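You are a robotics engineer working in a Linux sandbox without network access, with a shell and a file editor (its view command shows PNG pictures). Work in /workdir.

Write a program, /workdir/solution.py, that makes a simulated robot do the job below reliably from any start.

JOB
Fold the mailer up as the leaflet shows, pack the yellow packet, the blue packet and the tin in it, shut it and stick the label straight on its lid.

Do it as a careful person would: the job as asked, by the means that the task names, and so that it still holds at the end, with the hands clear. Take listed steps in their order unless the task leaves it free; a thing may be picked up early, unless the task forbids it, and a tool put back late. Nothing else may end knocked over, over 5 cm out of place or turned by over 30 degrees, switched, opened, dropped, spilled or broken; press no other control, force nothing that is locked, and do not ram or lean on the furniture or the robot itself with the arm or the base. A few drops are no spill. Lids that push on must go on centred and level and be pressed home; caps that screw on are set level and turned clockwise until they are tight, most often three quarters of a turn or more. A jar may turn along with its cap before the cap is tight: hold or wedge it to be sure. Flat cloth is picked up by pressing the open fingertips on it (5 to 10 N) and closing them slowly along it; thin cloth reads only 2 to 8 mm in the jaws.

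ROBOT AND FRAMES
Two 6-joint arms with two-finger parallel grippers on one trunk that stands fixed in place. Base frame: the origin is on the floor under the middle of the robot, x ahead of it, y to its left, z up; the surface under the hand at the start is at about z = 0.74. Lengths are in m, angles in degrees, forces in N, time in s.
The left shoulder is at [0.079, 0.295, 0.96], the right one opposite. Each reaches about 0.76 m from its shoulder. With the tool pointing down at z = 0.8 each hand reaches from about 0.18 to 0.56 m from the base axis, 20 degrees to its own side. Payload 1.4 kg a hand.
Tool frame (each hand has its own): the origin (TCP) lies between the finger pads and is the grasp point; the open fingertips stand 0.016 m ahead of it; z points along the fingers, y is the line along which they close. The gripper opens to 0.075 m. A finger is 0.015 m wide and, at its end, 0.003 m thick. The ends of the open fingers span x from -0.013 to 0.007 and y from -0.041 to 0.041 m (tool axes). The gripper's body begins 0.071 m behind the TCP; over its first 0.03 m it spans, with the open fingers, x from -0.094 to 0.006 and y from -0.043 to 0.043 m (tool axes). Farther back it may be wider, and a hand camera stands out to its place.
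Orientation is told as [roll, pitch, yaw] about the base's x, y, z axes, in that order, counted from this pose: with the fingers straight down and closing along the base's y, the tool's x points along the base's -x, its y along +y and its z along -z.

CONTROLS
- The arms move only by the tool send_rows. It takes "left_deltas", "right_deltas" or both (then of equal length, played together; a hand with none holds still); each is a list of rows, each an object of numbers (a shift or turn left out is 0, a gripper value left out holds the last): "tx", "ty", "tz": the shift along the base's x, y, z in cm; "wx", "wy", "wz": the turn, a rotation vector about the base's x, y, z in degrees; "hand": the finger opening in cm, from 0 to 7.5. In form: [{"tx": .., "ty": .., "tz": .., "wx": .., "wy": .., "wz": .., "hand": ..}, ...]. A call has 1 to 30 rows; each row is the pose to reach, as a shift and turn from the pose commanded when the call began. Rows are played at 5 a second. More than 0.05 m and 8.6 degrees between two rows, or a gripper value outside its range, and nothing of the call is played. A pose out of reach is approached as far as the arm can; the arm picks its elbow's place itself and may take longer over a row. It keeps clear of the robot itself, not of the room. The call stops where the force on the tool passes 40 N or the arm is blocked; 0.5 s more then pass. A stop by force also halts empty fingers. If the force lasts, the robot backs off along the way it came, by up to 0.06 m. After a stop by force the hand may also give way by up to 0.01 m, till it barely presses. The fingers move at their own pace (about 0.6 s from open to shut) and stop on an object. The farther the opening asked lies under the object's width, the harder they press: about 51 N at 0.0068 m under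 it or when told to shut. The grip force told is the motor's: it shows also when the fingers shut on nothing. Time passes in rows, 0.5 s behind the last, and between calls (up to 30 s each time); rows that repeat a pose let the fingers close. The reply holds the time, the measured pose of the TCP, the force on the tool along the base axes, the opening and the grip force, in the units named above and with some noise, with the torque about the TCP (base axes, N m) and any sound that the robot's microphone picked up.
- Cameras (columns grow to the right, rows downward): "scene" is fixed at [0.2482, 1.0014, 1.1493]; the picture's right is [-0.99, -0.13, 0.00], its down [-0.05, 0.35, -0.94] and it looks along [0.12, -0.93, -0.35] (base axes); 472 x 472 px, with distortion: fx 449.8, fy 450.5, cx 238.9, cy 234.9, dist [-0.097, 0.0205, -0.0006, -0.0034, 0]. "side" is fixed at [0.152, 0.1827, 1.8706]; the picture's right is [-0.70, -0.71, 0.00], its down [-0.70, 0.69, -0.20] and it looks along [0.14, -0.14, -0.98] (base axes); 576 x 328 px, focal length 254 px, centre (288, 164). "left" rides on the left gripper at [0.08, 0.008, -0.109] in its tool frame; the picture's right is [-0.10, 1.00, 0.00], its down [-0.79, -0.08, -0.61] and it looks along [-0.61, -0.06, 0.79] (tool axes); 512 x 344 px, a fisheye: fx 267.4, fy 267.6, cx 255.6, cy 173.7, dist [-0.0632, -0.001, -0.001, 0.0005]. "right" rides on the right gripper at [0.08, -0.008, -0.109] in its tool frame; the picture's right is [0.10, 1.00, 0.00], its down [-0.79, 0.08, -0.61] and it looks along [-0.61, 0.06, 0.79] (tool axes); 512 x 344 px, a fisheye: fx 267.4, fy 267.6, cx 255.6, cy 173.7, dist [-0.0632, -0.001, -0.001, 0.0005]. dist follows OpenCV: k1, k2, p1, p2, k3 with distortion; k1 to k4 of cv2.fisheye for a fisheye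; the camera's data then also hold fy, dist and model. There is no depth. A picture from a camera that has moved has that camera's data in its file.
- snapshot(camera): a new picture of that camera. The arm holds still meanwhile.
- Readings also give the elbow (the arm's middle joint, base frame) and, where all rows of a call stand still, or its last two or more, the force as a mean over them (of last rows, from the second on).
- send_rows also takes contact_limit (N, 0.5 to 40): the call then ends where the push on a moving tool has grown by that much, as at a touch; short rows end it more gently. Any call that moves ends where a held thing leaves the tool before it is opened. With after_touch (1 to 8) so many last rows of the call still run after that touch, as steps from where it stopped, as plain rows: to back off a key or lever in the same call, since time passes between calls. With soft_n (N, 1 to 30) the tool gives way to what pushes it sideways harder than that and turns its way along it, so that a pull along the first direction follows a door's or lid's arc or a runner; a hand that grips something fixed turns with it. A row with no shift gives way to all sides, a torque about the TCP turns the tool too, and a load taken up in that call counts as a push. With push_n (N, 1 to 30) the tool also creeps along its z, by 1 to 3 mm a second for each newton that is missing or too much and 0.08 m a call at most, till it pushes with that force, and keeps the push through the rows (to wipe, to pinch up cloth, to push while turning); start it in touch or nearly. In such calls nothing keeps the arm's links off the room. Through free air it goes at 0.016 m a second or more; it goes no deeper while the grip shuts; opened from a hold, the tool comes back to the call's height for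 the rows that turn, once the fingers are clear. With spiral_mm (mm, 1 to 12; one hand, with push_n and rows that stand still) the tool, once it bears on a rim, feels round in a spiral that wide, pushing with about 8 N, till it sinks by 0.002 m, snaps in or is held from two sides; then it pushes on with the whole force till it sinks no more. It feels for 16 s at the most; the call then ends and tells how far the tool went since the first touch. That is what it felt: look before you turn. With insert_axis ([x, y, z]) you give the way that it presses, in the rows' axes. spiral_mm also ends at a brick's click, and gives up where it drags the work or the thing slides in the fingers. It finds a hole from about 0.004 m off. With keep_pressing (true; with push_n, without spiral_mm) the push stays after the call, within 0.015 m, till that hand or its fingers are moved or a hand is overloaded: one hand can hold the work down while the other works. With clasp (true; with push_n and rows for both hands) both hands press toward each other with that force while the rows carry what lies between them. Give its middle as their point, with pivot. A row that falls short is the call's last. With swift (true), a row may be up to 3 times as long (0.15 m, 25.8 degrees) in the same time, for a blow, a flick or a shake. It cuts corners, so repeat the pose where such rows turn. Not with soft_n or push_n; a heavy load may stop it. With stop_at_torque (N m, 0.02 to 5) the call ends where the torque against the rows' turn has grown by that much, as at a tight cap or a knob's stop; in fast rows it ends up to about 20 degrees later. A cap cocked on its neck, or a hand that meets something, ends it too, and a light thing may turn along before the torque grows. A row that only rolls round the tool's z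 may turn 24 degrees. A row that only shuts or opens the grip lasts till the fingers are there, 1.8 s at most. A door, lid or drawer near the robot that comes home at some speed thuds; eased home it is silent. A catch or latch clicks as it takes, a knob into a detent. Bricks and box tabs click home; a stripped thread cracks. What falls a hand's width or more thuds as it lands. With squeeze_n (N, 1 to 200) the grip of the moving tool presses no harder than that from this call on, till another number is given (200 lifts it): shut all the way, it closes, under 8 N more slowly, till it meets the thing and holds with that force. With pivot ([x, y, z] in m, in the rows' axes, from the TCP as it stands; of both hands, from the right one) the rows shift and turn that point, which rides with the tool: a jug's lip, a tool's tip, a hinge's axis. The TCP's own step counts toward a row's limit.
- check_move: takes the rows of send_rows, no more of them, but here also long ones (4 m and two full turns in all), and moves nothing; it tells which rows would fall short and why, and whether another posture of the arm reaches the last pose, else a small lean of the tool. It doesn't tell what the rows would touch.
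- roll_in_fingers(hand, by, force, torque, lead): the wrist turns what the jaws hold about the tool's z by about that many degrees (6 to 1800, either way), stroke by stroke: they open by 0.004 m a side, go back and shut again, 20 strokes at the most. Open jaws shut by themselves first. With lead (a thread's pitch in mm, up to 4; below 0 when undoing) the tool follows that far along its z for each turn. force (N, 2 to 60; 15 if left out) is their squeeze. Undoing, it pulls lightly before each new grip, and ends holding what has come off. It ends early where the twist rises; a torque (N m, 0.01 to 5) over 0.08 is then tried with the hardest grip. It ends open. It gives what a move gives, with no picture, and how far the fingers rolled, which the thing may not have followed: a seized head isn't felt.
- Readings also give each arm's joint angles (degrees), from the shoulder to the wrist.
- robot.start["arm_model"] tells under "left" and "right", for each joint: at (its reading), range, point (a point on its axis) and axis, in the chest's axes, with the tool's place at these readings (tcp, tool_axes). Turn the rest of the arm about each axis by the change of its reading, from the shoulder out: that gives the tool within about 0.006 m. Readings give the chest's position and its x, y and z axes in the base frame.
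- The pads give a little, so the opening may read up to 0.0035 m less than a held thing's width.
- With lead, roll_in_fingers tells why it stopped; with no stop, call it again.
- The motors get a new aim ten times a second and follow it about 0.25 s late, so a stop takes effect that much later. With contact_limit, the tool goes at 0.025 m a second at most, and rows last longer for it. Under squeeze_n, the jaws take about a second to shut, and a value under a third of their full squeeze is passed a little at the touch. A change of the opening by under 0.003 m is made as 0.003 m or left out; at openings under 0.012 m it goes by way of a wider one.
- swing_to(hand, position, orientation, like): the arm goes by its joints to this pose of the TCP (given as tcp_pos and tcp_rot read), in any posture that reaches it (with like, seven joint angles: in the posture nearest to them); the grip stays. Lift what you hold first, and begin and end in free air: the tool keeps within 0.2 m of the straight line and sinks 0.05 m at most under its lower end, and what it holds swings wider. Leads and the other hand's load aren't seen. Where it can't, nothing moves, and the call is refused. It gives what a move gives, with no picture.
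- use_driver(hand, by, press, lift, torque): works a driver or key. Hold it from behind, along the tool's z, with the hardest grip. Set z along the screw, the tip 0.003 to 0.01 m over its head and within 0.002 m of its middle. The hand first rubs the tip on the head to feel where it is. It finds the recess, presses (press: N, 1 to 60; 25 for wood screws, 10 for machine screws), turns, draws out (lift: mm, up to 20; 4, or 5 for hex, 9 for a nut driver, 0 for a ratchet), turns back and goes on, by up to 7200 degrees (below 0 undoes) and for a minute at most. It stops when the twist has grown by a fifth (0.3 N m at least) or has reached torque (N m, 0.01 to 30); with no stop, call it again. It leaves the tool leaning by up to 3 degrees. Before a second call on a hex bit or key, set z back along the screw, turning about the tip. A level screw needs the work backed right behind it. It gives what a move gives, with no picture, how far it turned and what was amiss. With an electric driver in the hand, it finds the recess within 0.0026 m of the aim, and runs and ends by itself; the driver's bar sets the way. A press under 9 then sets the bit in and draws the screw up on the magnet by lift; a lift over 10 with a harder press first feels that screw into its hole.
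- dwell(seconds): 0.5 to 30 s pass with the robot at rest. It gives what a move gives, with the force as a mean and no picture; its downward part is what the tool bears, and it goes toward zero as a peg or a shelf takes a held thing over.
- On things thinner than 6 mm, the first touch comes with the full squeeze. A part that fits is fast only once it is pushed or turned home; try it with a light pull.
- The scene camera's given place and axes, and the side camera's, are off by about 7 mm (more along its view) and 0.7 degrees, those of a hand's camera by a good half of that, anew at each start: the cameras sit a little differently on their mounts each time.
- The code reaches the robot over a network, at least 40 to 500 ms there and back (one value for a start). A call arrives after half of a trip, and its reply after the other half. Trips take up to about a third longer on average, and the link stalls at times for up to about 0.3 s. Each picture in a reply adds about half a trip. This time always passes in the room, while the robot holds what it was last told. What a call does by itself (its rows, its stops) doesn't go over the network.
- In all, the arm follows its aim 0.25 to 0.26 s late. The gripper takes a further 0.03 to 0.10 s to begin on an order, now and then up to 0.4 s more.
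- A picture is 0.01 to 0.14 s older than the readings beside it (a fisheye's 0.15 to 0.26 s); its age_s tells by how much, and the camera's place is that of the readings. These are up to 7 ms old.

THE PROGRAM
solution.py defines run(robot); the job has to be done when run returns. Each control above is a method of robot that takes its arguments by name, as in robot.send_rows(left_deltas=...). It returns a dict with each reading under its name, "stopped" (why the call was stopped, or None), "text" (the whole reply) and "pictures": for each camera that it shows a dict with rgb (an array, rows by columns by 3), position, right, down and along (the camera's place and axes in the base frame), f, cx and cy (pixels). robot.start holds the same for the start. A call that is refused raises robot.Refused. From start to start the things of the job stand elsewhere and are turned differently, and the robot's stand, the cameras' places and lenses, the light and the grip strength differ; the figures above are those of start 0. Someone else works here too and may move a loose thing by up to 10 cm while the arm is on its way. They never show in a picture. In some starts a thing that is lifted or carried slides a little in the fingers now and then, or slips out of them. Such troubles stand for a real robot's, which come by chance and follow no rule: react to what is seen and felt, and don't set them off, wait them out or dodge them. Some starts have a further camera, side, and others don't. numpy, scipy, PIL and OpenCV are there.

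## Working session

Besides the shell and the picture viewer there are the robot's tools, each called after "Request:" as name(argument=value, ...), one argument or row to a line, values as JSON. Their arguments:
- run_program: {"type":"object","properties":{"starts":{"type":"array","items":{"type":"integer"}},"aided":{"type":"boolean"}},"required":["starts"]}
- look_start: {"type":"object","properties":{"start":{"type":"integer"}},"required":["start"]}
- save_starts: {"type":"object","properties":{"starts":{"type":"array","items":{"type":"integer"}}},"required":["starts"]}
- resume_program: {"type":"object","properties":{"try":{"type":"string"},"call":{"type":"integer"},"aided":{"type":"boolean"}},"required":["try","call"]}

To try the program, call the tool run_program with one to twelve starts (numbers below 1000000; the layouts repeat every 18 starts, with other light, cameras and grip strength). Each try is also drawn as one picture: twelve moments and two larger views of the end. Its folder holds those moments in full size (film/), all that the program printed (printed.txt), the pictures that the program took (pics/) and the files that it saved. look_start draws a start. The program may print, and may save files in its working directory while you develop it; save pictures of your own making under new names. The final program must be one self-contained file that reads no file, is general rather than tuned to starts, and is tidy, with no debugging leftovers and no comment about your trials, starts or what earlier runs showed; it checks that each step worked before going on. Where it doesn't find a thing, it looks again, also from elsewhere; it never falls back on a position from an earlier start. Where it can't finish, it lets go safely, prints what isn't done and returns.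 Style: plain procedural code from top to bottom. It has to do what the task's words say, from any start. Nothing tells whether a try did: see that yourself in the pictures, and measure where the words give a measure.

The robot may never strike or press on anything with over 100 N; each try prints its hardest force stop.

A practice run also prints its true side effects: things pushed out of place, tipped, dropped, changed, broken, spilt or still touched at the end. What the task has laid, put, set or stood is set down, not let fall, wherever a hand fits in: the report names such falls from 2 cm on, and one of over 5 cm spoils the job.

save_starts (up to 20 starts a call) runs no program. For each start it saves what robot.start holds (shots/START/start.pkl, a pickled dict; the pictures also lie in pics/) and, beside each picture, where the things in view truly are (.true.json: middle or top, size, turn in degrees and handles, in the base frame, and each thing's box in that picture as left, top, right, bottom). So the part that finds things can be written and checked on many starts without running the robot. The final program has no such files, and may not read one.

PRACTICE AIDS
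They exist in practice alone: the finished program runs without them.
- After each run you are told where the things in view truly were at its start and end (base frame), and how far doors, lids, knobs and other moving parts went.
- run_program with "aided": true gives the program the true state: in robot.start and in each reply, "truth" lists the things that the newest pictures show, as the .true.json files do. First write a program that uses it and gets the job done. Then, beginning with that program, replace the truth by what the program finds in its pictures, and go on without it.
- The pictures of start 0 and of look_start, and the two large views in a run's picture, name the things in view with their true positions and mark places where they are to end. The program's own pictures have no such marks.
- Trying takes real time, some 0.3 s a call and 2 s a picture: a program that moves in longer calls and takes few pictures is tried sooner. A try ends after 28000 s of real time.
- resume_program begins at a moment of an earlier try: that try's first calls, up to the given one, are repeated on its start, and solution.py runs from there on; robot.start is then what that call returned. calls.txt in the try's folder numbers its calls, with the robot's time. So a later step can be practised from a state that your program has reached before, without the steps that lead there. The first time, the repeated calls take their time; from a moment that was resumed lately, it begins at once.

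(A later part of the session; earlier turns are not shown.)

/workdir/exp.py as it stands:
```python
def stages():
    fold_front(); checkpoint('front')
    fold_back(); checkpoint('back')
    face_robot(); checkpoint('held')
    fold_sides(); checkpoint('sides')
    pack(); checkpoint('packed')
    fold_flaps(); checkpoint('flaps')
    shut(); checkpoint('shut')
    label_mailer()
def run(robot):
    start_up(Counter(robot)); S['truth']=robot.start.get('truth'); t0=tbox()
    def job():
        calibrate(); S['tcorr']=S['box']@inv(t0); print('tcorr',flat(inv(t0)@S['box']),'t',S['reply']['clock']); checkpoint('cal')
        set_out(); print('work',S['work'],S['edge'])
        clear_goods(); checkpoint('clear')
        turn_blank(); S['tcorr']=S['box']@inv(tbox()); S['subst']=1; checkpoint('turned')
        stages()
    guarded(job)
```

```bash
cd /workdir; cat src/e_lid.py src/f_label.py; cat tools/build.py tools/lg
```

```text
# ---------------------------------------------------------------- packing and shutting

def lean_lid():
    """Bend the lid back, out of the wrist's way, while the left hand holds its side wall."""
    use_tip("right")

    def place(angle, push=0):
        along, across = np.array([0, sind(angle), cosd(angle)]), np.array([0, cosd(angle), -sind(angle)])
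        R = lean(135, np.interp(angle, (-12, 66), (70, 50)), 8)
        return at((45, 54, 74.5) + 75 * along - 4 * across, R), pushing(*(push * across))

    start = place(-25)[0]
    travel("right", shifted(start, pushing(0.05, -0.03, 0.01)), 0, rest=0)
    go("right", [start] + [place(a, 1.8) for a in (0, 20, 40, 64)], step=0.015)
    sh("right", "leant")  #DBG
    go("right", [place(40), place(10), shifted(start, pushing(0.1, -0.03, 0.01))], step=0.025, rest=0)
    sh("right", "lean")  #DBG


def pack_good(name, layer):
    def held(x, z):
        return good_grasp(S["box"] @ pose(p=np.array([x, 0, z]) / 1000), tilt)

    floor = 3 + layer * GOOD[2]
    for _ in range(3):
        tilt = pick_good(name)
        glide("left", held(-270, 35))
        if holds_good():
            go("left", [held(-175, 35), held(-175, 92), held(0, 92)], rest=1)
        if holds_good():
            set_down(held(0, floor))
            go("left", [held(0, 92), held(-130, 92), held(-270, 70)], rest=0)
            sh("left", "packed")  #DBG
            del S["goods"][name]
            return
    raise Failed(f"the {name} slipped out again and again")


def hold_wing():
    """The left hand takes the upright lid by its faces, reaching over the flat wing."""
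    def grasp(y, back=0):
        R = lean(0, 54, 180)
        return at(np.array([-66, y, np.interp(y, (54, 80), (126, 120))]) - R[:, 2] * back, R)

    use_tip("left")
    travel("left", grasp(78, 90), OPEN, rest=0)
    go("left", grasp(78), step=0.02)
    sh("left", "round")  #DBG
    go("left", [(grasp(y), np.zeros(3), w) for y, w in ((74, 60), (68, 45), (62, 30), (58, 18), (55, 10), (54, 0))], squeeze_n=200)
    sh("left", "gripped")  #DBG
    grasp = grasp(54)
    go("left", (grasp, -4 * UP))
    sh("left", "lid")  #DBG


def fold_tuck():
    use_tip("right")
    hold = S["aim"]["left"]

    def place(angle, push=0):
        heading, tilt = (np.interp(angle, (-12, 70, 140), row) for row in ((182, 186, 174), (62, 52, 46)))
        along, across = np.array([0, -sind(angle), cosd(angle)]), np.array([0, cosd(angle), sind(angle)])
        hinge = (30, 54 - push * cosd(min(angle, 100)), 179)
        return at(hinge + 57 * along + 5 * across, lean(heading, tilt, -10)), pushing(*(-push * across))

    start = place(-20)[0]
    travel("right", shifted(start, pushing(0.075, -0.04, 0)), 0, rest=0)
    go("right", [shifted(start, pushing(0.065, 0, 0)), start], step=0.02, rest=0)
    push = 6.0
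    for angle in (15, 35, 55, 75, 95, 117, 140):
        for _ in range(3):
            T, F = place(angle, push)
            move({"right": [(T, F)], "left": [(hold, pushing(0, 0.7 * push * cosd(angle), -3))]}, step=0.012)
            lag = (apply(T, TIP / 1000) - apply(true_pose("right"), TIP / 1000)) @ unit(F) * 1000
            sh("right", "tuck %d %.1f" % (angle, push))  #DBG
            push = np.clip(push + 0.2 * lag, 2, 7.5)
            if lag < 7:
                break
    move({"right": [place(a) for a in (115, 90, 60)] + [shifted(place(60)[0], pushing(0.13, 0, 0))], "left": [(hold, -4 * UP)]}, step=0.015, rest=0)
    sh("right", "tucked")  #DBG


def fold_wing(hand, give=0):
    """Turn a wing in, and on against the lid, which gives way by so many degrees meanwhile."""
    sg = SIDE[hand]
    use_tip(hand)

    def place(angle, push=0):
        heading, tilt, roll, z = (np.interp(angle, (-18, 80, 162), row) for row in ((3, 2, -42), (54, 62, 75), (5, 41, 80), (136, 126, 136)))
        along, across = np.array([sg * cosd(angle), -sind(angle), 0]), np.array([sg * sind(angle), cosd(angle), 0])
        y = 54 + give * np.interp(angle, (-18, 20, 90, 162), (0.5, -0.3, 0, 1))
        return at((79.3 * sg, y, z) + 46 * along + 5 * across, lean(90 + sg * (90 + heading), tilt, roll * sg)), pushing(*(-push * across))

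    start = place(-22)[0]
    go(hand, [shifted(start, pushing(0.055 * sg, -0.04, 0.005)), shifted(start, pushing(0.045 * sg, 0, 0.005)), start], 0, step=0.025, rest=0)
    go(hand, [place(a, 1.8) for a in (0, 25, 50, 80, 110, 140, 164)], step=0.012, rest=8)
    sh(hand, "wing")  #DBG
    go(hand, [place(a) for a in (140, 110, 78)], step=0.012, rest=0)
    go(hand, shifted(place(78)[0], pushing(0.06 * sg, 0, 0)), rest=0)
    sh(hand, "winged")  #DBG


def nod_lid():
    """The left hand bends the lid forward so that it stays upright."""
    hold = inv(S["box"]) @ S["aim"]["left"]
    nod = folded({"back": 90, "lid": 24})["lid"] @ inv(folded({"back": 90})["lid"])
    go("left", [(S["box"] @ between(np.eye(4), nod, 0.5) @ hold, -4 * UP), (S["box"] @ nod @ hold, -4 * UP), (S["box"] @ hold, -4 * UP)], twist=4)


def shut_lid():
    """Pinch the tuck flap toward the lid, lead its edge in behind the front wall, and push the lid home."""
    hand = "left"
    use_tip(hand)

    def on_lid(angle, distance):
        return np.array([-10, 54 - distance * sind(angle) + 1.5 * cosd(angle), 74.5 + distance * cosd(angle) + 1.5 * sind(angle)])

    def place(angle, tilt, opening, load=1.0, lift=0):
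        R = turn((1, 0, 0), tilt) @ lean(0, np.interp(angle, (0, 40), (34, 22)))
        along, across = np.array([0, -sind(angle), cosd(angle)]), np.array([0, cosd(angle), sind(angle)])
        return at(on_lid(angle, 75) + UP * lift, R, (0, opening / 2, 16)), pushing(*(-load * (1.5 * across + 2 * along))), opening

    above = place(-15, 6, 68, 0, 72)[0]
    go(hand, [shifted(above, pushing(-0.12, 0, 0)), above], 68, rest=0)
    go(hand, place(-15, 3, 68, 0, 45), step=0.02, rest=0)
    go(hand, place(-12, 0, 66, 0.3), step=0.01)
    sh(hand, "over")  #DBG
    for angle, tilt, opening in ((5, 0, 52), (22, 0, 45), (40, 19, 44), (52, 30, 44), (65, 38, 44), (66, 24, 44), (68, 8, 44)):
        go(hand, place(angle, tilt, opening), step=0.01, twist=4)
        sh(hand, "shut %d" % angle)  #DBG
    go(hand, [place(68 + i, 8, 44 + 3 * i) for i in range(1, 7)])
    sh(hand, "shut 74")  #DBG
    for angle in (82, 91):
        T = place(angle, 6, 62)[0]
        go(hand, (T, -3.5 * UP), step=0.005)
        sh(hand, "shut %d" % angle)  #DBG
    go(hand, (T, -8 * UP), rest=5)
    sh(hand, "pressed")  #DBG
    go(hand, [T, shifted(T, UP * 0.06)], step=0.006)
    sh(hand, "shut")  #DBG


def pack():
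    lean_lid()
    let_go("left", 40, 70)
    go("left", at((-190, -20, 110), lean(0, 20)))
    expect({"lid": -24})
    checkpoint("lean")  #DBG
    for layer in range(len(HUES)):
        name = min(S["goods"], key=lambda name: gap(S["goods"][name], S["box"])[0])
        pack_good(name, layer)
        locate("lid")


def fold_flaps():
    hold_wing()
    nod_lid()
    expect({"lid": 0})
    fold_tuck()
    expect({"tuck": 74})
    fold_wing("right")
    expect({"right wing": 90})
    grasp = at((30, -55, 51), lean(180, 50))
    travel("right", shifted(backed(grasp, 20), pushing(0, -0.008, 0.05)), 30, rest=0)
    go("right", grasp, step=0.02)
    go("right", grasp, 0)
    go("right", (grasp, -4 * UP))
    sh("right", "front")  #DBG
    let_go("left", 40, 105)
    locate("lid")
    fold_wing("left", 14)
    go("right", grasp, 30)
    go("right", [shifted(backed(grasp, 30), UP * 0.04), shifted(grasp, pushing(0.13, 0, 0.05))])
    expect({"left wing": 90, "lid": 0})


def shut():
    shut_lid()
    S["angles"]["tuck"] = 88
    go("left", shifted(S["aim"]["left"], pushing(-0.06, 0, 0.04)))
    expect({"lid": 91})


# ---------------------------------------------------------------- the label

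FREE = 72  # mm of the label that stick out of the jaws


def label_pose(frame, way, y, z, pitch, opening=0, finger=-1, down=0):
    """A waypoint for the finger on the label's sticky side (-1) or on its face (1); way is the tool's roll and skew."""
    R = turn((1, 0, 0), -pitch) @ turn(UP, way[1]) @ axes((0, 1, 0), (way[0], 0, 0))
    return frame @ tool((0, y, z), R, (0, finger * np.sign(R[1, 1]) * opening / 2, 16)), -down * UP, opening


def lid_frame(box):
    return box @ pose(p=(0.012, 0, 0.075))


def label_ease(box, way):
    """How well within reach the label can be taken and laid this way."""
    taking = [label_pose(S["feeder"], way, y, z, 76, opening)[0] for y, z, opening in ((-50, 45, 70), (-50, -9, 70), (-28, 10, 0), (30, 110, 0))]
    laying = [label_pose(lid_frame(box), way, *values)[0] for values in ((10, 77, 60), (-22, 9, 60), (-22, 9, 90, 30), (8, 0, 95, 75, 1), (8, 40, 90, 75, 1))]
    stand = min((from_block(centres, (0, 0, 0.865), (0.145, 0.45, 0.03)) - radii).min() for centres, radii in (balls("right", T) for T in taking))
    return min(20, stand * 1000 - 12, *(spare("right", T) for T in taking + laying)) - 0.2 * abs(way[1])


LABEL_WAYS = [(roll, skew) for roll in (1, -1) for skew in range(-20, 21, 5)]


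def push_mailer(goal):
    """Push the shut mailer to the right with the open left fingers."""
    R, start = lean(0, 45), S["box"]
    use_tip("left")
    glide("left", at((-165, 0, 150), lean(0, 40)), 70)
    go("left", at((-120, 0, 25), R), rest=0)
    go("left", [between(start, goal, s) @ tool((-90, 0, 25), R) for s in np.linspace(0, 1, 6)], step=0.012)
    S["box"] = goal
    go("left", [at((-120, 0, 40), R), at((-165, 0, 150), lean(0, 40))])


def take_label(way):
    def near(y, z, opening):
        return label_pose(S["feeder"], way, y, z, 76, opening)

    use_tip("right")
    glide("right", near(-50, 45, 70)[0], 70)
    look("right")  #DBG
    go("right", [near(-50, 5, 70), near(-50, -9, 70)], step=0.008)
    go("right", near(-42, -5, 64), step=0.002, rest=0)
    go("right", near(-36, 5, 50), step=0.003, rest=0)
    go("right", [near(-29, 10, 34), near(-28, 10, 20)], step=0.002, rest=0)
    lab("up")  #DBG
    go("right", [near(-28, 10, opening) for opening in (15, 10, 5, 0)], rest=4)
    lab("pinch")  #DBG
    go("right", near(-20, 40, 0), step=0.005, rest=0)
    go("right", [near(10, 70, 0), near(30, 110, 0)], step=0.008)
    lab("off")  #DBG


def lay_label(way):
    """Set the label's free end on the lid, roll it down, and peel the fingers off it."""
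    def place(*values):
        return label_pose(lid_frame(S["box"]), way, *values)

    def swung(angle, radius, lift=0):
        return place(46.5 - radius * cosd(angle), radius * sind(angle) + lift, 60)

    glide("right", swung(60, FREE, 25)[0])
    lab("above")  #DBG
    go("right", swung(60, FREE, -1), step=0.004)
    go("right", [swung(angle, FREE - less) for angle, less in ((50, 1), (40, 1.5), (30, 2), (20, 2.5), (8, 3))], step=0.005)
    lab("laid")  #DBG
    go("right", [place(-22, 9, 60 + opening, opening) for opening in range(6, 31, 6)], step=0.005)
    go("right", [place(8, 0, 95, 30, 1), place(8, 0, 95, 30, 1, 4)], step=0.004)
    go("right", [place(8, 0, 95, opening, 1, 4) for opening in range(33, 76, 3)])
    go("right", [place(8, 0, 95, 75, 1), place(8, 40, 90, 75, 1)], step=0.006)
    lab("lifted")  #DBG


def press_label(way):
    for y in (-36, -18, 0, 18, 38):
        above, on, pressed = (label_pose(lid_frame(S["box"]), way, y, z, 90, 0, 1, down) for z, down in ((8, 0), (0, 0), (0, 5)))
        go("right", above, rest=0)
        go("right", [on, pressed, pressed, on, above], step=0.004, rest=0)
    go("right", label_pose(lid_frame(S["box"]), way, 0, 50, 70)[0])
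    lab("pressed")  #DBG


def label_mailer():
    search_label()
    glide("right", parked("right"))
    x, y = S["box"][0, 3], max(S["feeder"][1, 3] + 0.21, -0.06)
    goals = [on_table(x, y, yaw) for yaw in (-82, -72, -62)]
    push_mailer(max(goals, key=lambda box: max(label_ease(box, way) for way in LABEL_WAYS)))
    locate()
    glide("left", parked("left"), OPEN)
    checkpoint("pushed")  #DBG
    way = max(LABEL_WAYS, key=lambda way: label_ease(S["box"], way))
    print("#DBG way", way, label_ease(S["box"], way), flat(S["box"]))
    take_label(way)
    lay_label(way)
    press_label(way)
    glide("right", parked("right"), OPEN)
#!/usr/bin/env python3
"""build.py [ckpt.pkl] : src/[a-z]_*.py + dbg + exp.py -> solution.py"""
import sys,glob,base64,zlib,pickle
s=''.join(open(f).read() for f in sorted(glob.glob('/workdir/src/?_*.py')))+open('/workdir/src/dbg.py').read()
if len(sys.argv)>1:
    b=open(sys.argv[1],'rb').read(); s+=f'\nCKPT={base64.b64encode(zlib.compress(b))!r}\n'; print('resume at call',pickle.loads(b)['calls'])
s+='\n'+open('/workdir/exp.py').read()
open('/workdir/solution.py','w').write(s); compile(s,'solution.py','exec')
#!/bin/bash
# lg run start from to [pattern]
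grep -vE '^!! (truth|row|right hand out|left hand out)|#DBG limit' runs/$1_start$2/log.txt | sed -n "/$3/,/${4:-ZZZ}/p" | grep -E "${5:-.}" | sed 's/; the commanded pose is now the measured one//; s/#DBG //' | cut -c1-${W:-165} | head -${N:-45}
```

```bash
cd /workdir; cat src/b_blank.py; cat tools/design.py; cat tools/scan.py
```

```text
# ---------------------------------------------------------------- the flat blank

CARD = 0.0027
HALF_OUTLINE = [
    (10, -126), (87.3, -126), (87.3, -124), (113, -123), (137.5, -108), (137.5, -55.5), (164, -55.5), (164, -52),
    (170.5, -51), (241.5, -48), (241.5, -37), (244, -36), (244, -19), (241.5, -18), (241.5, 18), (244, 19), (244, 36),
    (241.5, 37), (241.5, 48), (170.5, 51), (164, 52), (164, 55.5), (137.5, 55.5), (137.5, 108), (113, 123), (87.3, 124),
    (82, 128), (95, 133), (110, 141), (125, 153), (138, 166), (143.5, 175), (143.5, 202), (80, 224), (79.3, 231),
    (75, 232), (75, 278), (72, 287), (65, 294.5), (55, 297.5)]
OUTLINE = np.array(HALF_OUTLINE + [(-x, y) for x, y in HALF_OUTLINE[::-1]]) / 1000


def plane(middle, reach, cell, height=0.0):
    """A square grid of points at a height over the table."""
    steps = np.arange(-reach, reach, cell)
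    return np.stack(np.meshgrid(middle[0] + steps, middle[1] + steps, [TABLE + height], indexing="ij"), -1)[:, :, 0]


def match(evidence, grid, patches, yaws):
    """The place where a pattern of weighted polygons suits the evidence on the grid best, and how well (1 at most)."""
    cell = grid[1, 0, 0] - grid[0, 0, 0]
    half, best = int(np.linalg.norm(patches[0][0], axis=1).max() / cell) + 1, (None, -np.inf)
    for yaw in yaws:
        pattern = np.zeros((2 * half + 1,) * 2, np.float32)
        for outline, weight in patches:
            corners = outline @ turn(UP, yaw)[:2, :2].T / cell + half
            cv2.fillPoly(pattern, [np.round(corners[:, ::-1] * 16).astype(np.int32)], weight, shift=4)
        scores = cv2.matchTemplate(evidence.astype(np.float32), pattern, cv2.TM_CCORR) / abs(pattern).sum()
        i, j = np.unravel_index(scores.argmax(), scores.shape)
        if scores[i, j] > best[1]:
            best = on_table(*grid[i + half, j + half, :2], yaw), scores[i, j]
    return best


def along_edges(polygon, spacing):
    """Points along an anticlockwise polygon, with the direction of the edge at each."""
    points, directions = [], []
    for a, b in zip(polygon, np.roll(polygon, -1, 0)):
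        count = int(np.linalg.norm(b - a) / spacing)
        points += [a + (b - a) * (i + 0.5) / count for i in range(count)]
        directions += [unit(b - a)] * count
    return np.array(points), np.array(directions)


def search_blank(views):
    """The flat blank's rough pose, and how well the pictures agree with it."""
    grid, evidence = plane((0.45, 0.03), 0.62, 0.005), 0
    for view in views:
        pixels = project(view, grid)
        lit = sample(view["light"], pixels) > 0.5 * np.percentile(view["light"], 70)
        evidence = evidence + np.clip((sample(view["pink"], pixels) - 0.17) * 12, -1, 1) * lit
    surround = (OUTLINE - (0, 0.05)) * 1.14 + (0, 0.05)
    return match(np.clip(evidence, -1, 1), grid, [(surround, -0.7), (OUTLINE, 1)], range(0, 360, 4))


def pink_edges(view, pixels, normals, reach):
    """How far along each normal the picture turns from pink to plain, and whether it does."""
    steps = np.arange(-reach - 3, reach + 3.1, 0.5)
    probe = pixels[:, None] + normals[:, None] * steps[:, None]
    pink, light = sample(view["pink"], probe, np.nan), sample(view["light"], probe)
    drop = np.nan_to_num(pink[:, 4:-8] - pink[:, 8:-4])
    drop *= (light[:, 12:] > 0.7 * light[:, :-12]) & (pink[:, :-12] > 0.2) & (pink[:, 12:] < 0.17) & (light[:, :-12] > 35)
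    rows, j = np.arange(len(drop)), np.clip(drop.argmax(1), 1, drop.shape[1] - 2)
    before, peak, after = drop[rows, j - 1], drop[rows, j], drop[rows, j + 1]
    fine = np.clip(0.5 * (before - after) / np.minimum(before - 2 * peak + after, -1e-6), -1, 1)
    return steps[6:-6][j] + 0.5 * fine, peak > 0.08


def image_normals(view, points, tangents, outward, T=None):
    pixels = project(view, points, T)
    t = project(view, points + tangents * 1e-3, T) - pixels
    normals = t[:, ::-1] * [1, -1] / (np.linalg.norm(t, axis=1, keepdims=True) + 1e-9)
    flip = ((project(view, points + outward * 1e-3, T) - pixels) * normals).sum(1) < 0
    normals[flip] *= -1
    return pixels, normals


def fit_blank(view, blank):
    """The camera's pose in the blank's frame from the outline, with its weight matrix; None if it does not fit."""
    points, tangents = along_edges(OUTLINE, 0.004)
    keep = (abs(points[:, 0]) > 0.011) | (points[:, 1] > 0)
    points = np.c_[points, np.full(len(points), CARD / 2)][keep]
    tangents = np.c_[tangents, np.zeros(len(tangents))][keep]
    T = inv(blank) @ view["pose"]
    for reach in (24, 16, 10, 6, 4, 3):
        pixels, normals = image_normals(view, points, tangents, np.cross(tangents, UP), T)
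        offsets, good = pink_edges(view, pixels, normals, reach)
        if good.sum() < 100:
            return None
        target = (pixels + normals * offsets[:, None])[good]

        def misfit(x):
            errors = ((project(view, points[good], T @ nudge(x)) - target) * normals[good]).sum(1)
            return np.r_[errors, x[3:] * 50]

        fit = least_squares(misfit, np.zeros(6), loss="soft_l1", f_scale=reach / 6, x_scale=0.01, max_nfev=8)
        T = T @ nudge(fit.x)
    if np.median(abs(fit.fun)) > 0.55:
        return None
    spread = np.linalg.inv(fit.jac.T @ fit.jac) * 1.0 ** 2 + np.diag([0.002] * 3 + [0.0006] * 3) ** 2
    return T, np.linalg.cholesky(np.linalg.inv(spread)).T


# ---------------------------------------------------------------- calibration of the arms on the blank

def solve_calibration(shots, blanks):
    """Joint offsets, camera mounts and the blank's poses that explain all shots; returns the last shot's misfit."""
    prior = np.tile(np.r_[np.radians([1.5, 1.5, 1.5, 3, 2, 3]), np.radians([0.4] * 3), [0.004] * 3], 2)

    def misfit(x):
        errors = [x[:24] / prior]
        for hand, q, T, weight, index in shots:
            arm = x[12 * HANDS.index(hand):][:12]
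            D = inv(on_table(*x[24 + 3 * index:][:3]) @ T) @ camera_pose(hand, q, arm[:6], arm[6:])
            errors.append(weight @ np.r_[cv2.Rodrigues(D[:3, :3])[0].ravel(), D[:3, 3]])
        return np.concatenate(errors)

    start = np.concatenate([np.r_[S["offset"][h], S["mount"][h]] for h in HANDS] + [flat(b) for b in blanks])
    scale = np.r_[prior, [0.01, 0.01, 1] * len(blanks)]
    fit = least_squares(misfit, start, x_scale=scale, max_nfev=8)
    return fit.x, np.linalg.norm(fit.fun[-6:])


def keep_calibration(x, blanks):
    for i, hand in enumerate(HANDS):
        S["aim"][hand] = fk(hand, ik(hand, S["aim"][hand])[0] - S["offset"][hand] + x[12 * i:12 * i + 6])
        S["offset"][hand], S["mount"][hand] = x[12 * i:12 * i + 6], x[12 * i + 6:12 * i + 12]
    blanks[:] = [on_table(*b) for b in x[24:].reshape(-1, 3)]
    S["box"] = blanks[-1]


def parked(hand):
    return pose(axes((0.25, 0, -1), (-1, 0, 0)), (0.3, -0.42 * SIDE[hand], 0.98))


def calibration_poses(hand, count):
    """Varied, reachable poses in free air from which the hand's camera sees the blank."""
    rng = np.random.default_rng(1)
    middle = apply(S["box"], (0, 0.05, 0))
    out = unit((middle - shoulder(hand)) * [1, 1, 0])
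    found = []
    for _ in range(1500):
        z = turn(UP, rng.uniform(-100, 100)) @ out * np.tan(np.radians(rng.uniform(0, 50))) - UP
        R = axes(z, turn(UP, rng.uniform(-105, 105)) @ -out)
        sight = R @ unit((-0.4, 0, 0.9))
        if sight[2] > -0.6:
            continue
        camera = middle + sight * rng.uniform(0.22, 0.3) / sight[2] + np.r_[rng.uniform(-0.04, 0.04, 2), 0]
        T = pose(R, camera - R @ (0.08, 0, -0.109))
        q, margin = ik(hand, T)
        lowest = apply(T, [(0, 0.04, 0.016), (0, -0.04, 0.016), (-0.094, 0, -0.06), (0.1, 0, -0.11)])
        if margin > 12 and lowest[:, 2].min() > TABLE + 0.11 and 0.22 < lowest[:, 0].min() and lowest[:, 0].max() < 0.57:
            if (lowest[:, 1] * SIDE[hand]).max() < 0.2:
                found.append((q, T))
    if len(found) < count:
        raise Failed("no place to look at the blank from")
    joints = np.array([q for q, _ in found]) * [2, 1.5, 1, 1, 1, 0.7]
    chosen = [int(np.linalg.norm(joints - joints.mean(0), axis=1).argmin())]
    while len(chosen) < count:
        chosen.append(int(np.linalg.norm(joints[:, None] - joints[chosen], axis=2).min(1).argmax()))
    order = chosen[:1]
    while len(order) < count:
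        order.append(min(set(chosen) - set(order), key=lambda i: abs(joints[i] - joints[order[-1]]).max()))
    return [found[i][1] for i in order]


def glide_path(hand, T):
    """Through free air, by the joints, never lower than the lower end."""
    floor = min(S["aim"][hand][2, 3], T[2, 3])
    return [shifted(P, UP * max(0, floor - P[2, 3])) for P in joint_path(hand, S["aim"][hand], T)]


def glide(hand, T, grip=None):
    return go(hand, glide_path(hand, T), grip, rest=4)


def calibrate():
    """Find the blank, and learn from pictures of it how far each arm's readings are off."""
    move({h: joint_path(h, S["aim"][h], parked(h)) for h in HANDS}, {h: OPEN for h in HANDS})
    S["box"], share = search_blank([look("scene"), look("left"), look("right")])
    if share < 0.3:
        S["box"] = on_table(0.42, 0, -90)
    shots, blanks = [], []
    for hand in HANDS:
        for T in calibration_poses(hand, 8):
            glide(hand, T)
            view = look(hand)
            guess = S["box"]
            fit = fit_blank(view, guess) if any(s[0] == hand for s in shots) else None
            if fit is None:
                guess = search_blank([view])[0]
                fit = fit_blank(view, guess)
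            if fit is None:
                print("#DBG no fit")
                continue
            blanks += [] if blanks else [guess]
            x, misfit = solve_calibration(shots + [(hand, view["joints"], *fit, len(blanks) - 1)], blanks)
            if misfit > 7:  # the blank has been moved
                blanks.append(on_table(*flat(view["pose"] @ inv(fit[0]))))
                x, misfit = solve_calibration(shots + [(hand, view["joints"], *fit, len(blanks) - 1)], blanks)
            shots.append((hand, view["joints"], *fit, len(blanks) - 1))
            keep_calibration(x, blanks)
            pass
        glide(hand, parked(hand))
        if sum(s[0] == hand for s in shots) < 5:
            raise Failed("the blank was not seen well enough")
"""offline clearance model. from design import *"""
import glob,sys,numpy as np
exec(''.join(open(f).read() for f in sorted(glob.glob('/workdir/src/?_*.py'))))
from scipy.spatial import ConvexHull
np.set_printoptions(precision=1,suppress=True,linewidth=200)
S.update(offset={h:np.zeros(6) for h in HANDS})
LEV=[(16,-7,2),(0,-26,5),(-15,-44,9),(-35,-68,17),(-55,-92,22),(-62,-92,22)]  # z, xmin, thickness (convex hull)
def _hull(V):
    V=np.array(V,float); H=ConvexHull(V); E=np.unique(np.round(H.equations,6),axis=0)
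    pts=[]
    for tri in H.simplices:
        a,b,c=V[tri]; n=int(max(np.linalg.norm(b-a),np.linalg.norm(c-a),np.linalg.norm(c-b))/14)+1
        pts+=[a+(b-a)*i/n+(c-a)*j/n for i in range(n+1) for j in range(n+1-i)]
    pts=np.array(pts); _,i=np.unique(np.round(pts/9),axis=0,return_index=True)
    return V,E,np.r_[V,pts[i]]
def _box(x,y,z): return [(a,b,c) for a in x for b in y for c in z]
FING={s:[_hull([(x,s*y,z) for z,x0,t in pr for x in (x0,6) for y in (0,t)]) for pr in (LEV[0:3],LEV[2:4],LEV[3:6])] for s in (1,-1)}
BODY=[_hull(_box((-94,6),(-43,43),(-62,-90))),_hull([(-44+30*np.cos(a),30*np.sin(a),z) for a in np.arange(8)*np.pi/4 for z in (-88,-190)]),
      _hull(_box((-20,70),(-14,14),(-110,-126))),_hull(_box((66,100),(-24,24),(-100,-132)))]
def parts(w): return [(V,E,P,np.array([0,s*w/2,0])) for s in (1,-1) for V,E,P in FING[s]]+[(V,E,P,np.zeros(3)) for V,E,P in BODY]
def sdf(T,w,P,skip=0):
    """mm distance of base points P (m) from gripper at T, opening w mm; skip=1 leaves out the last 31 mm of the fingers, 2 the last 51"""
    Q=(P-T[:3,3])@T[:3,:3]*1000; d=np.full(len(Q),999.)
    for i,(V,E,_,o) in enumerate(parts(w)):
        if i<6 and i%3<skip: continue
        d=np.minimum(d,((Q-o)@E[:,:3].T+E[:,3]).max(1))
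    return d
_pc={}
def gpoints(T,w,verts=False):
    k=(round(w),verts)
    if k not in _pc: _pc[k]=np.vstack([(V if verts else P)+o for V,E,P,o in parts(w)])/1000
    return apply(T,_pc[k])
def links(h,T):
    p,w,_=chain(h,ik(h,T)[0]); return [(p[0],p[1],.042),(p[1],p[2],.038),(p[2],p[3],.038),(p[3]+.05*w,p[3]+.066*w,.038)]
def capd(L,P):
    d=np.full(len(P),999.)
    for a,b,r in L:
        t=np.clip((P-a)@(b-a)/((b-a)@(b-a)),0,1); d=np.minimum(d,(np.linalg.norm(P-a-t[:,None]*(b-a),axis=1)-r)*1000)
    return d
def _samples(poly):
    poly=np.array(poly,np.float32); P=[*poly]+[a+(b-a)*s for a,b in zip(poly,np.roll(poly,-1,0)) for s in np.arange(0,1,5/np.linalg.norm(b-a))]
    lo,hi=poly.min(0),poly.max(0)
    P+=[(x,y) for x in np.arange(lo[0]+6,hi[0],12) for y in np.arange(lo[1]+6,hi[1],12) if cv2.pointPolygonTest(poly,(float(x),float(y)),False)>0]
    return np.c_[np.array(P)/1000,np.full(len(P),CARD/2)]
SAMP={n:_samples(p[3]) for n,p in PANELS.items()}
def check(box,angles,hands,touch={},extra=None):
    """hands: {h:(T,w mm)}; touch: {h:{panel: skip level}} -> dict of clearances (mm) and joint margins (deg)"""
    F=folded(angles); out={}
    PP={n:apply(box@F[n],SAMP[n]) for n in PANELS}; allp=np.vstack(list(PP.values())); idx=np.cumsum([0]+[len(v) for v in PP.values()])
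    L={h:links(h,T) for h,(T,w) in hands.items()}
    for h,(T,w) in hands.items():
        d=np.minimum(sdf(T,w,allp),capd(L[h][1:],allp))-1.35; best=(999,'')
        for i,n in enumerate(PP):
            m=d[idx[i]:idx[i+1]].min(); k=touch.get(h,{}).get(n,0)
            if k==.5:
                sel=((PP[n]-T[:3,3])@T[:3,2])<0.003; m=sdf(T,w,PP[n][sel]).min()-1.35+7 if sel.any() else 99
            elif k: m=99 if k>2 else sdf(T,w,PP[n],k).min()-1.35+(4 if k==1 else 0)
            if m<best[0]: best=(m,n)
        out[h[0]+' card']=best
        V=gpoints(T,w,True); far=((V-T[:3,3])@T[:3,2])<-0.03
        out[h[0]+' table']=(min((V[far,2].min()-TABLE)*1000,min((min(a[2],b[2])-r-TABLE)*1000 for a,b,r in L[h][1:])),'')
        P=np.vstack([V]+[[b] for a,b,r in L[h][1:]]); r=np.r_[np.zeros(len(V)),.04,.04,.04]
        e=np.c_[P[:,0]-.145,abs(P[:,1])-.45,abs(P[:,2]-.865)-.03]; out[h[0]+' plate']=((np.linalg.norm(np.maximum(e,0),axis=1)+np.minimum(e.max(1),0)-r).min()*1000,'')
        q,m=ik(h,T); out[h[0]+' joint']=(m,'q%d'%(np.minimum(q-LIMITS[:,0],LIMITS[:,1]-q).argmin()+1) if q[2]+BEND-.3>np.radians(m)+1e-6 else 'far')
        if extra is not None: out[h[0]+' extra']=(min(sdf(T,w,extra).min(),capd(L[h][1:],extra).min()),'')
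    if len(hands)==2:
        (a,(Ta,wa)),(b,(Tb,wb))=hands.items(); Pa,Pb=gpoints(Ta,wa),gpoints(Tb,wb)
        C=np.vstack([np.linspace(p,q,8) for p,q,r in L[b]])
        out['hands']=(min(sdf(Ta,wa,Pb).min(),capd(L[a],Pb).min(),capd(L[b],Pa).min(),capd(L[a],C).min()-40),'')
    return out
WANT={'card':10,'table':12,'plate':42,'joint':14,'hands':55,'extra':20}
def worst(states):
    W={}
    for i,s in enumerate(states):
        for k,(v,n) in check(*s).items():
            if k not in W or v<W[k][0]: W[k]=(v,n,i)
    return W
def cost(states,want=WANT):
    c=0
    for s in states:
        for k,(v,n) in check(*s).items():
            w=want[k.split()[-1]]; c+=max(0,1-v/w)**2+0.01*np.exp(-np.clip(v/w,0,9))
    return c
def report(states): print('  '.join(f'{k}={v:.0f}{"("+n+")" if n else ""}@{i}' for k,(v,n,i) in worst(states).items() if v<60))
def optimise(f,x0,sig,iters=30,pop=24,seed=0,extra=lambda x:0,want=WANT):
    rng=np.random.default_rng(seed); m=np.array(x0,float); C=np.diag(np.array(sig,float)**2); best=(cost(f(m),want)+extra(m),m)
    for _ in range(iters):
        X=rng.multivariate_normal(m,C,pop); c=np.array([cost(f(x),want)+extra(x) for x in X]); o=c.argsort()[:pop//4]
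        if c[o[0]]<best[0]: best=(c[o[0]],X[o[0]])
        D=X[o]-m; C=.75*C+.25*D.T@D/len(D); m=X[o].mean(0)
    print('cost %.2f'%best[0],np.round(best[1]).astype(int).tolist()); report(f(best[1])); return best[1]
def draw(states,name='/workdir/tmp/a.png',eye=(1,0.0,0.75),size=330,k=520,cols=4):
    ims=[]; R=axes(-np.array(eye,float),cross(-np.array(eye,float),UP)*1.0)
    for box,angles,hands,*_ in states:
        F=folded(angles); c=box[:3,3]+[0,0,.08]; polys=[]
        for n,p in PANELS.items(): polys.append((apply(box@F[n],np.c_[np.array(p[3])/1000,np.zeros(len(p[3]))]),(190,160,250),0))
        for h,(T,w) in hands.items():
            for V,E,P,o in parts(w): polys.append((apply(T,(V+o)/1000),(200,120,60) if h=='left' else (60,170,60),1))
            for a,b,r in links(h,T)[1:]: polys.append((np.vstack([p+r*np.array([np.cos(t)*R[:,0]+np.sin(t)*R[:,1] for t in np.arange(8)*np.pi/4]) for p in (a,b)]),(210,210,210),1))
        im=np.full((size,size,3),255,np.uint8)
        for P,col,hull in sorted(polys,key=lambda p:-(p[0].mean(0)@R[:,2])+(0 if p[0][:,2].max()>TABLE+.005 else -9)):
            px=(((P-c)@R)[:,:2]*k+size/2).astype(np.int32); px=cv2.convexHull(px) if hull else px
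            cv2.fillPoly(im,[px],col); cv2.polylines(im,[px],True,(0,0,0))
        ims.append(im)
    ims+=[ims[0]*0]*(-len(ims)%cols); cv2.imwrite(name,np.vstack([np.hstack(ims[i:i+cols]) for i in range(0,len(ims),cols)]))
LAB={0:(0.346,-0.384,-119),2:(0.405,-0.336,-126),5:(0.266,-0.317,-97),9:(0.372,-0.199,-118),10:(0.268,-0.288,-102),11:(.467,-.322,-115),13:(0.399,-0.279,-112),15:(.566,-.298,-123),16:(0.425,-0.234,-127),17:(.532,-.321,-107)}
def feeder(s):
    T=on_table(*LAB[s]); return apply(T,np.array([(x,y,.077) for x in np.linspace(-.06,.06,7) for y in np.linspace(-.021,.097,7)]+[(x,-.045,.077) for x in (-.03,0,.03)]+[(-.06,y,z) for y in np.linspace(-.021,.097,7) for z in (.01,.04)]))
FEED=np.vstack([feeder(s) for s in (9,10,13,15,16)])
def spatula(heading,psi,phi,sigma,sgn):
    fwd=np.array([cosd(heading),sind(heading),0]); R=axes(-UP,sgn*cross(fwd,-UP))
    return turn(UP,sgn*psi)@R@turn((1,0,0),-sgn*phi)@turn((0,1,0),-sigma)
def grasp(angles,panel,x,y,heading,roll): return folded(angles)[panel]@tool((x,y,1.35),lean(heading,90,roll),(0,0,0))

def astride(hand,tilt,back=0): return turn((1,0,0),back)@lean(90+90*SIDE[hand],tilt,90*SIDE[hand])
SHELL={'front':89,'back':89.5}|{h+' '+k:90 for h in HANDS for k in('front ear','back ear','outer','top','inner')}
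"""scan.py [layouts]: ideal-robot trace of stages() ; prints tight clearances per segment"""
import sys,io,contextlib,os
sys.path.insert(0,'/workdir/tools'); sys.path.insert(0,'/workdir/tmp')
import design as D, numpy as np
from layouts import things,EDGE
from d10 import L,FD
def trace(s,patch=None):
    os.chdir('/workdir/tmp'); os.environ['DRY']='1'; g={}; exec(open('/workdir/solution.py').read(),g); S=g['S']; log=[]; H=g['HANDS']
    on_table=g['on_table']; T=things(s); m=[t for t in T if t['name']=='mailer'][0]
    class Fake:
        start={'pictures':{}}; Refused=Exception
        def reply(s):
            r=dict(stopped=None,text='heard: click',clock=0)
            for h in H:
                P=S['aim'][h] if 'aim' in S else g['parked'](h)
                r[h+'_tcp_pos']=P[:3,3]; r[h+'_tcp_rot']=g['Rotation'].from_matrix(P[:3,:3]@np.diag([-1.,1,-1])).as_euler('xyz',degrees=True)
                r[h+'_grip_width']=.045 if S.get('good') else .0025; r[h+'_ft_force']=[0,0,0]
            return r
        def send_rows(s,**k): return s.reply()
        def dwell(s,**k): return s.reply()
    f=Fake(); f.start|=f.reply(); g['start_up'](f)
    S['box']=on_table(*m['centre'][:2],m['yaw']); S['feeder']=g['shifted'](on_table(*L[s]),g['UP']*.075)
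    S['goods']={n:on_table(*t['centre'][:2],t['yaw']) for n,t in zip(g['HUES'],(t for t in T if t['name'] in('packet','tin')))}
    g['choose_work_area'](); S['box']=on_table(*S['work'],5)@g['inv'](g['MIDDLE'])
    S['goods']=dict(zip(g['HUES'],(on_table(.33,.54,75),on_table(.42,.54,75),on_table(.5,.5,45))))
    for h in H: S['aim'][h]=S['sent'][h]=g['clasp_pose'](h,S['box'],(0,297.5,270) if h=='left' else (0,-126,90),1 if h=='left' else 1,0,100)
    for k in 'look sync guard checkpoint dbg_place search_goods search_label'.split(): g[k]=lambda *a,**k:None
    g['locate']=lambda *a,**k:True; g['holds_good']=lambda:True
    g['find_good']=lambda v,n:S['goods'][n]
    g['sh']=lambda h,t='':log.append(sys._getframe(1).f_code.co_name+':'+t); g['lab']=lambda t:log.append('label:'+t)
    move=g['move']
    def move2(paths,grips=None,**o):
        S['grip'].update(grips or {}); cur={h:(S['aim'][h],S['grip'][h]) for h in H}
        for i in range(max(map(len,paths.values()))):
            nxt=dict(cur)
            for h,p in paths.items():
                e=p[min(i,len(p)-1)]; e=e if isinstance(e,tuple) else (e,0); nxt[h]=(e[0],e[2] if len(e)>2 else cur[h][1])
            n=int(max(max(g['gap'](cur[h][0],nxt[h][0])[0]/.03,g['gap'](cur[h][0],nxt[h][0])[1]/12) for h in cur))+1
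            for u in np.arange(1,n+1)/n: log.append((S['box'].copy(),dict(S['angles']),{h:(g['between'](cur[h][0],nxt[h][0],u),cur[h][1]+(nxt[h][1]-cur[h][1])*u) for h in cur}))
            cur=nxt
        return move(paths,None,**o)
    g['move']=move2
    if patch: patch(g)
    with contextlib.redirect_stdout(io.StringIO()): g['stages']()
    seg=[];cur=[]
    for e in log:
        if isinstance(e,str): seg.append((e,cur)); cur=[]
        else: cur.append(e)
    return [x for x in seg+[('end',cur)] if x[1]],S
LIM={'joint':7,'plate':28,'hands':45,'extra':8,'table':5}
def scan(s,patch=None):
    seg,S=trace(s,patch); P=D.apply(S['feeder'],FD); out=[]
    for tag,st in seg:
        W=D.worst([(b,a,h,{},P) for b,a,h in st])
        bad=[f'{k}={v:.0f}{n}@{i}/{len(st)}' for k,(v,n,i) in W.items() if v<LIM.get(k.split()[-1],-999) and not (k=='r extra' and tag.startswith('label'))]
        if bad: out.append(tag+' '+','.join(bad))
    print(s,np.round(S['work'],3).tolist(),' | '.join(out),flush=True)
if __name__=='__main__':
    for s in map(int,sys.argv[1:]): scan(s)
```

```bash
cd /workdir; for s in 114 119; do echo == $s; N=70 tools/lg 063 $s "CK rears" "ZZZ"; done
```

```text
== 114
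CK rears 229
tilted l t484 -61,50,163 e 3,2,5 F 3,-2,4 w2.4 bw=89 fw=84 |432 169 780 -82 t15
under r t488 206,-25,64 e 1,-1,-2 F 1,1,-1 w0.0 riw=8 rwt=8 row=24 rfe=91 rbe=94 bw=90 |431 165 742 -82 t0
LOC 15 t488 share 0.82 doubt 1.3 moved -5,-2,-0 err 1.4,-1.5,0.4 t0 right outer 26(1)/24
   SUBST [] OFF ['right top 0/8']
lean -3.028366602363157
raised r t492 80,-23,128 e -2,1,3 F 2,-3,0 w0.0 riw=7 rwt=9 rfe=91 row=90 rbe=94 fw=84 |431 165 741 -82 t0
roll 12 r t495 96,-20,110 e -7,-1,4 F -0,2,2 w75.0 riw=12 rwt=14 rfe=91 row=90 rbe=94 fw=84 |431 165 741 -82 t0
roll 35 r t496 83,-21,105 e -2,-2,1 F 2,-3,2 w75.0 riw=14 rwt=29 rfe=91 row=90 rbe=94 fw=84 |431 165 741 -82 t0
roll 60 r t497 70,-22,90 e -1,-3,-2 F 3,-5,1 w75.0 riw=14 rwt=53 rfe=91 row=90 rbe=94 fw=84 |431 165 741 -82 t0
roll 90 r t499 67,-25,68 e 0,-3,-4 F 3,-4,0 w75.0 rwt=84 riw=12 rfe=91 row=90 rbe=94 fw=84 |431 165 741 -82 t0
roll 115 r t500 68,-26,55 e 0,-2,2 F -3,3,2 w67.8 riw=22 rfe=92 rwt=94 row=89 rbe=94 fw=84 |431 165 741 -82 t0
roll 140 r t501 72,-24,40 e -2,0,2 F 3,-4,2 w48.2 rfe=92 riw=39 rwt=95 row=89 rbe=92 fw=85 bw=90 |431 165 741 -82 t0
roll 160 r t502 81,-24,38 e -2,0,4 F -4,3,1 w27.8 rfe=93 riw=59 row=90 rwt=97 rbe=92 fw=86 |431 166 741 -82 t0
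!! stopped in row 2 (right hand): the held thing left the tool
stop left stopped in row 2 (right hand): the held thing left the tool []
stop right stopped in row 2 (right hand): the held thing left the tool []
roll 176 r t506 85,-24,39 e -3,-0,2 F -0,1,0 w14.8 rfe=91 riw=97 row=90 rwt=74 rbe=90 fw=85 |431 166 742 -82 t0
levered r t509 88,10,39 e -5,-7,15 F 5,-6,6 w15.6 rfe=90 riw=109 row=90 rwt=71 rbe=90 lid=5 fw=85 |456 176 741 -81 t0
hooked r t512 73,-48,92 e -4,-9,10 F 3,-3,23 w16.0 rfe=90 riw=102 row=90 rwt=79 rbe=90 lid=5 fw=85 |456 176 741 -81 t0
!! stopped in row 3 (right hand): the force on the tool passed its limit at 40 N (the readings are from after the stop)
stop left stopped in row 3 (right hand): the force on the tool passed its limit at 40 N (the readings are from after the stop) []
stop right stopped in row 3 (right hand): the force on the tool passed its limit at 40 N (the readings are from after the stop) []
home r t513 74,-41,80 e 0,0,0 F -4,3,2 w26.0 rfe=90 riw=102 row=90 rwt=78 rbe=90 lid=3 fw=81 bw=91 |456 173 743 -81 t1
clicks 0
Traceback (most recent call last):
  File "solution.py", line 1845, in guarded
    try: f()
         ~^^
  File "solution.py", line 1864, in job
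    stages()
    ~~~~~~^^
  File "solution.py", line 1852, in stages
    fold_sides(); checkpoint('sides')
    ~~~~~~~~~~^^
  File "solution.py", line 1449, in fold_sides
    finish_side("right")
    ~~~~~~~~~~~^^^^^^^^^
  File "solution.py", line 1429, in finish_side
    raise Failed(f"the {hand} wall's tabs did not go home")
<run_path>.Failed: the right wall's tabs did not go home
== 119
CK rears 267
tilted l t563 -59,53,162 e 4,1,4 F 4,-2,4 w2.6 lid=3 bw=88 |421 168 778 -82 t14
under r t566 206,-27,64 e 1,-3,-2 F 1,1,-1 w0.0 riw=8 rwt=9 row=24 rfe=91 rbe=92 |420 164 742 -83 t0
LOC 18 t566 share 0.71 doubt 1.2 moved -2,-2,-0 err 0.7,-0.3,-0.0 t0 right outer 30(1)/24
   SUBST [] OFF ['right top 0/9']
lean 0.05476343997222699
raised r t571 80,-24,127 e -2,-0,2 F 2,-3,0 w0.0 riw=6 rwt=7 rfe=91 row=90 rbe=92 fw=84 |420 164 741 -83 t0
roll 12 r t573 96,-22,109 e -7,-3,3 F 0,2,2 w75.1 riw=11 rwt=13 rfe=91 row=90 rbe=92 fw=84 |420 164 741 -83 t0
roll 35 r t574 82,-23,105 e -3,-4,0 F 0,1,0 w75.1 riw=14 rwt=29 rfe=91 row=90 rbe=92 fw=84 |420 165 741 -83 t0
roll 60 r t576 69,-24,91 e -2,-4,-2 F 2,-2,-0 w75.1 riw=14 rwt=52 rfe=91 row=90 rbe=92 fw=84 |420 165 741 -83 t0
roll 90 r t577 67,-26,69 e -1,-4,-3 F 3,-3,1 w75.1 rwt=83 riw=12 rfe=91 row=90 rbe=92 fw=84 |420 165 741 -83 t0
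roll 115 r t578 68,-27,54 e -0,-4,1 F 3,-2,2 w68.1 rfe=93 riw=22 rwt=93 row=89 rbe=92 fw=84 |420 165 741 -83 t0
roll 140 r t580 70,-26,41 e -5,-2,2 F 2,-2,2 w48.5 rfe=91 riw=39 rwt=95 row=89 rbe=90 fw=85 bw=89 |420 164 741 -83 t0
roll 160 r t581 80,-24,36 e -3,-0,2 F 2,-3,1 w27.8 rfe=90 riw=57 row=90 rwt=98 rbe=91 lid=3 fw=86 bw=89 |420 165 741 -83 t0
!! stopped in row 2 (right hand): the held thing left the tool
stop left stopped in row 2 (right hand): the held thing left the tool []
stop right stopped in row 2 (right hand): the held thing left the tool []
roll 176 r t584 86,-24,40 e -2,-0,3 F -0,-1,1 w15.9 rfe=89 riw=96 row=89 rwt=75 rbe=89 lid=4 fw=85 |419 164 742 -83 t0
!! stopped in row 4 (right hand): the held thing left the tool
stop left stopped in row 4 (right hand): the held thing left the tool []
stop right stopped in row 4 (right hand): the held thing left the tool []
levered r t590 90,8,33 e -3,-9,9 F 5,-6,6 w16.3 rfe=90 riw=107 row=90 rwt=73 rbe=90 lid=4 fw=85 |436 169 741 -82 t0
!! heard: click, click
hooked r t593 77,-48,88 e -1,-9,7 F 5,-5,24 w16.6 rfe=90 riw=100 row=90 rwt=80 rbe=90 lid=4 fw=85 |436 169 741 -82 t0
home r t595 82,-44,72 e -5,-4,-12 F -3,2,20 w24.1 riw=99 row=90 rfe=91 rbe=90 rwt=80 lid=3 fw=86 bw=91 |436 169 741 -82 t0
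clicks 2
side r t603 86,-12,47 e -2,2,-1 F -0,0,2 w8.9 rfe=90 rwt=80 riw=100 row=90 rbe=90 lid=3 fw=87 |435 169 741 -82 t0
LOC 19 t611 share 0.79 doubt 1.2 moved -3,15,1 err 0.1,-0.2,0.6 t0 lid 1(1)/1 right top 82(9)/80
   SUBST [] OFF ['right inner 90/100']
CK rside 299
LOC 20 t614 share 0.79 doubt 1.1 moved -5,0,-1 err 1.1,0.7,-0.3 t1 
   SUBST [] OFF ['right inner 90/100']
ear l t629 -61,36,48 e -3,1,-1 F -1,-1,0 w0.0 rfe=90 lbe=148 rwt=80 riw=100 row=90 rbe=90 bw=90 |416 115 743 -90 t1
ears l t632 -174,21,59 e -3,-0,-3 F 0,-0,-0 w0.0 rfe=90 rwt=80 riw=100 row=90 rbe=90 fw=87 lbe=85 |416 115 743 -90 t1
LOC 21 t632 share 0.72 doubt 0.9 moved 2,2,-1 err -0.4,0.6,0.2 t1 left back ear 90(4)/85
   SUBST [] OFF ['right inner 90/100']
ear l t645 -65,-32,28 e -7,3,-7 F -2,1,0 w0.0 lfe=135 rfe=90 rwt=80 riw=100 row=90 lbe=85 rbe=90 fw=87 |423 104 742 -91 t1
ears l t648 -174,-24,43 e -3,-2,-2 F 2,-2,1 w0.0 rfe=90 rwt=80 riw=100 row=90 rbe=90 fw=87 lfe=76 |423 104 742 -91 t1
LOC 22 t648 share 0.87 doubt 0.9 moved 13,5,-0 err 1.6,-1.4,0.7 t1 left front ear 87(11)/76
   SUBST ['left front ear'] OFF ['right inner 90/100']
CK lears 320
tilted r t654 86,-31,45 e 5,3,-3 F -2,2,2 w8.9 rfe=90 rwt=80 riw=100 row=90 rbe=90 fw=87 bw=90 |418 101 768 -90 t17
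under l t658 -206,-26,62 e -1,-2,-4 F -1,1,-1 w0.0 rfe=90 liw=8 rwt=80 riw=100 row=90 rbe=90 lwt=9 fw=87 low=24 |418 105 742 -90 t0
LOC 23 t658 share 0.80 doubt 1.0 moved -1,-5,0 err 2.0,-1.7,-0.0 t0 left outer 18(1)/24
   SUBST [] OFF ['left top 0/9', 'left inner 0/8', 'right inner 90/100']
raised l t662 -84,-26,122 e -1,-2,-3 F -1,1,-0 w0.0 rfe=90 liw=6 rwt=80 riw=100 row=90 lwt=7 rbe=90 fw=87 lfe=90 |418 105 741 -90 t0
roll 12 l t664 -100,-22,105 e 2,-3,-1 F -1,0,1 w75.1 rfe=90 rwt=80 riw=100 liw=11 row=90 lwt=12 rbe=90 lfe=90 low=90 |418 105 741 -90 t0
roll 35 l t666 -87,-21,100 e -2,-3,-5 F -2,2,-0 w74.7 rfe=90 rwt=80 riw=100 liw=14 row=90 lwt=28 rbe=90 lfe=90 low=90 |418 105 741 -90 t0
roll 60 l t667 -75,-22,88 e -4,-3,-4 F -1,2,0 w74.7 rfe=90 lwt=52 rwt=80 liw=14 riw=100 row=90 lfe=90 rbe=90 low=90 |418 105 741 -90 t0
roll 90 l t668 -71,-26,67 e -4,-4,-5 F -1,-1,2 w75.1 rfe=90 lwt=85 rwt=80 riw=100 liw=12 row=90 lfe=90 low=90 rbe=90 lbe=90 |418 105 741 -90 t0
roll 115 l t670 -69,-26,50 e -1,-3,-3 F 0,-1,3 w68.4 rfe=90 lfe=90 lwt=99 liw=18 rwt=80 riw=100 row=90 low=90 rbe=90 lbe=90 |418 105 741 -90 t0
roll 140 l t671 -72,-25,37 e 3,-1,-2 F -1,-3,3 w49.2 lfe=90 rfe=90 liw=36 rwt=80 low=90 lwt=99 riw=100 row=90 lbe=90 rbe=90 |418 105 741 -90 t0
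roll 160 l t672 -79,-25,32 e 3,-1,-3 F 0,-3,2 w30.0 lfe=90 rfe=90 liw=55 low=90 rwt=80 lwt=99 riw=100 row=90 lbe=90 rbe=90 |418 105 741 -90 t0
roll 176 l t673 -84,-24,33 e 5,-0,-4 F 2,1,-3 w21.5 lfe=89 rfe=90 liw=68 low=89 rwt=80 lwt=95 riw=100 row=90 lbe=90 rbe=90 |418 105 742 -90 t0
levered l t682 -74,35,40 e 19,18,16 F -2,-3,6 w16.3 lfe=90 liw=97 low=90 lwt=74 lbe=90 fw=87 bw=90 rfe=90 |492 97 756 -86 t15
hooked l t685 -64,-29,90 e 13,10,8 F -2,-5,24 w16.3 lfe=90 liw=98 low=90 lwt=73 lbe=90 fw=87 bw=90 rfe=90 |493 97 756 -86 t15
home l t688 -85,-52,66 e 3,-12,-18 F 1,2,11 w22.6 lfe=89 low=89 liw=97 lwt=75 lbe=89 fw=84 rwt=81 rfe=90 row=90 |460 101 771 -93 t34
clicks 0
Traceback (most recent call last):
  File "solution.py", line 1845, in guarded
    try: f()
         ~^^
  File "solution.py", line 1864, in job
    stages()
    ~~~~~~^^
  File "solution.py", line 1852, in stages
    fold_sides(); checkpoint('sides')
    ~~~~~~~~~~^^
  File "solution.py", line 1462, in fold_sides
    finish_side("left")
```

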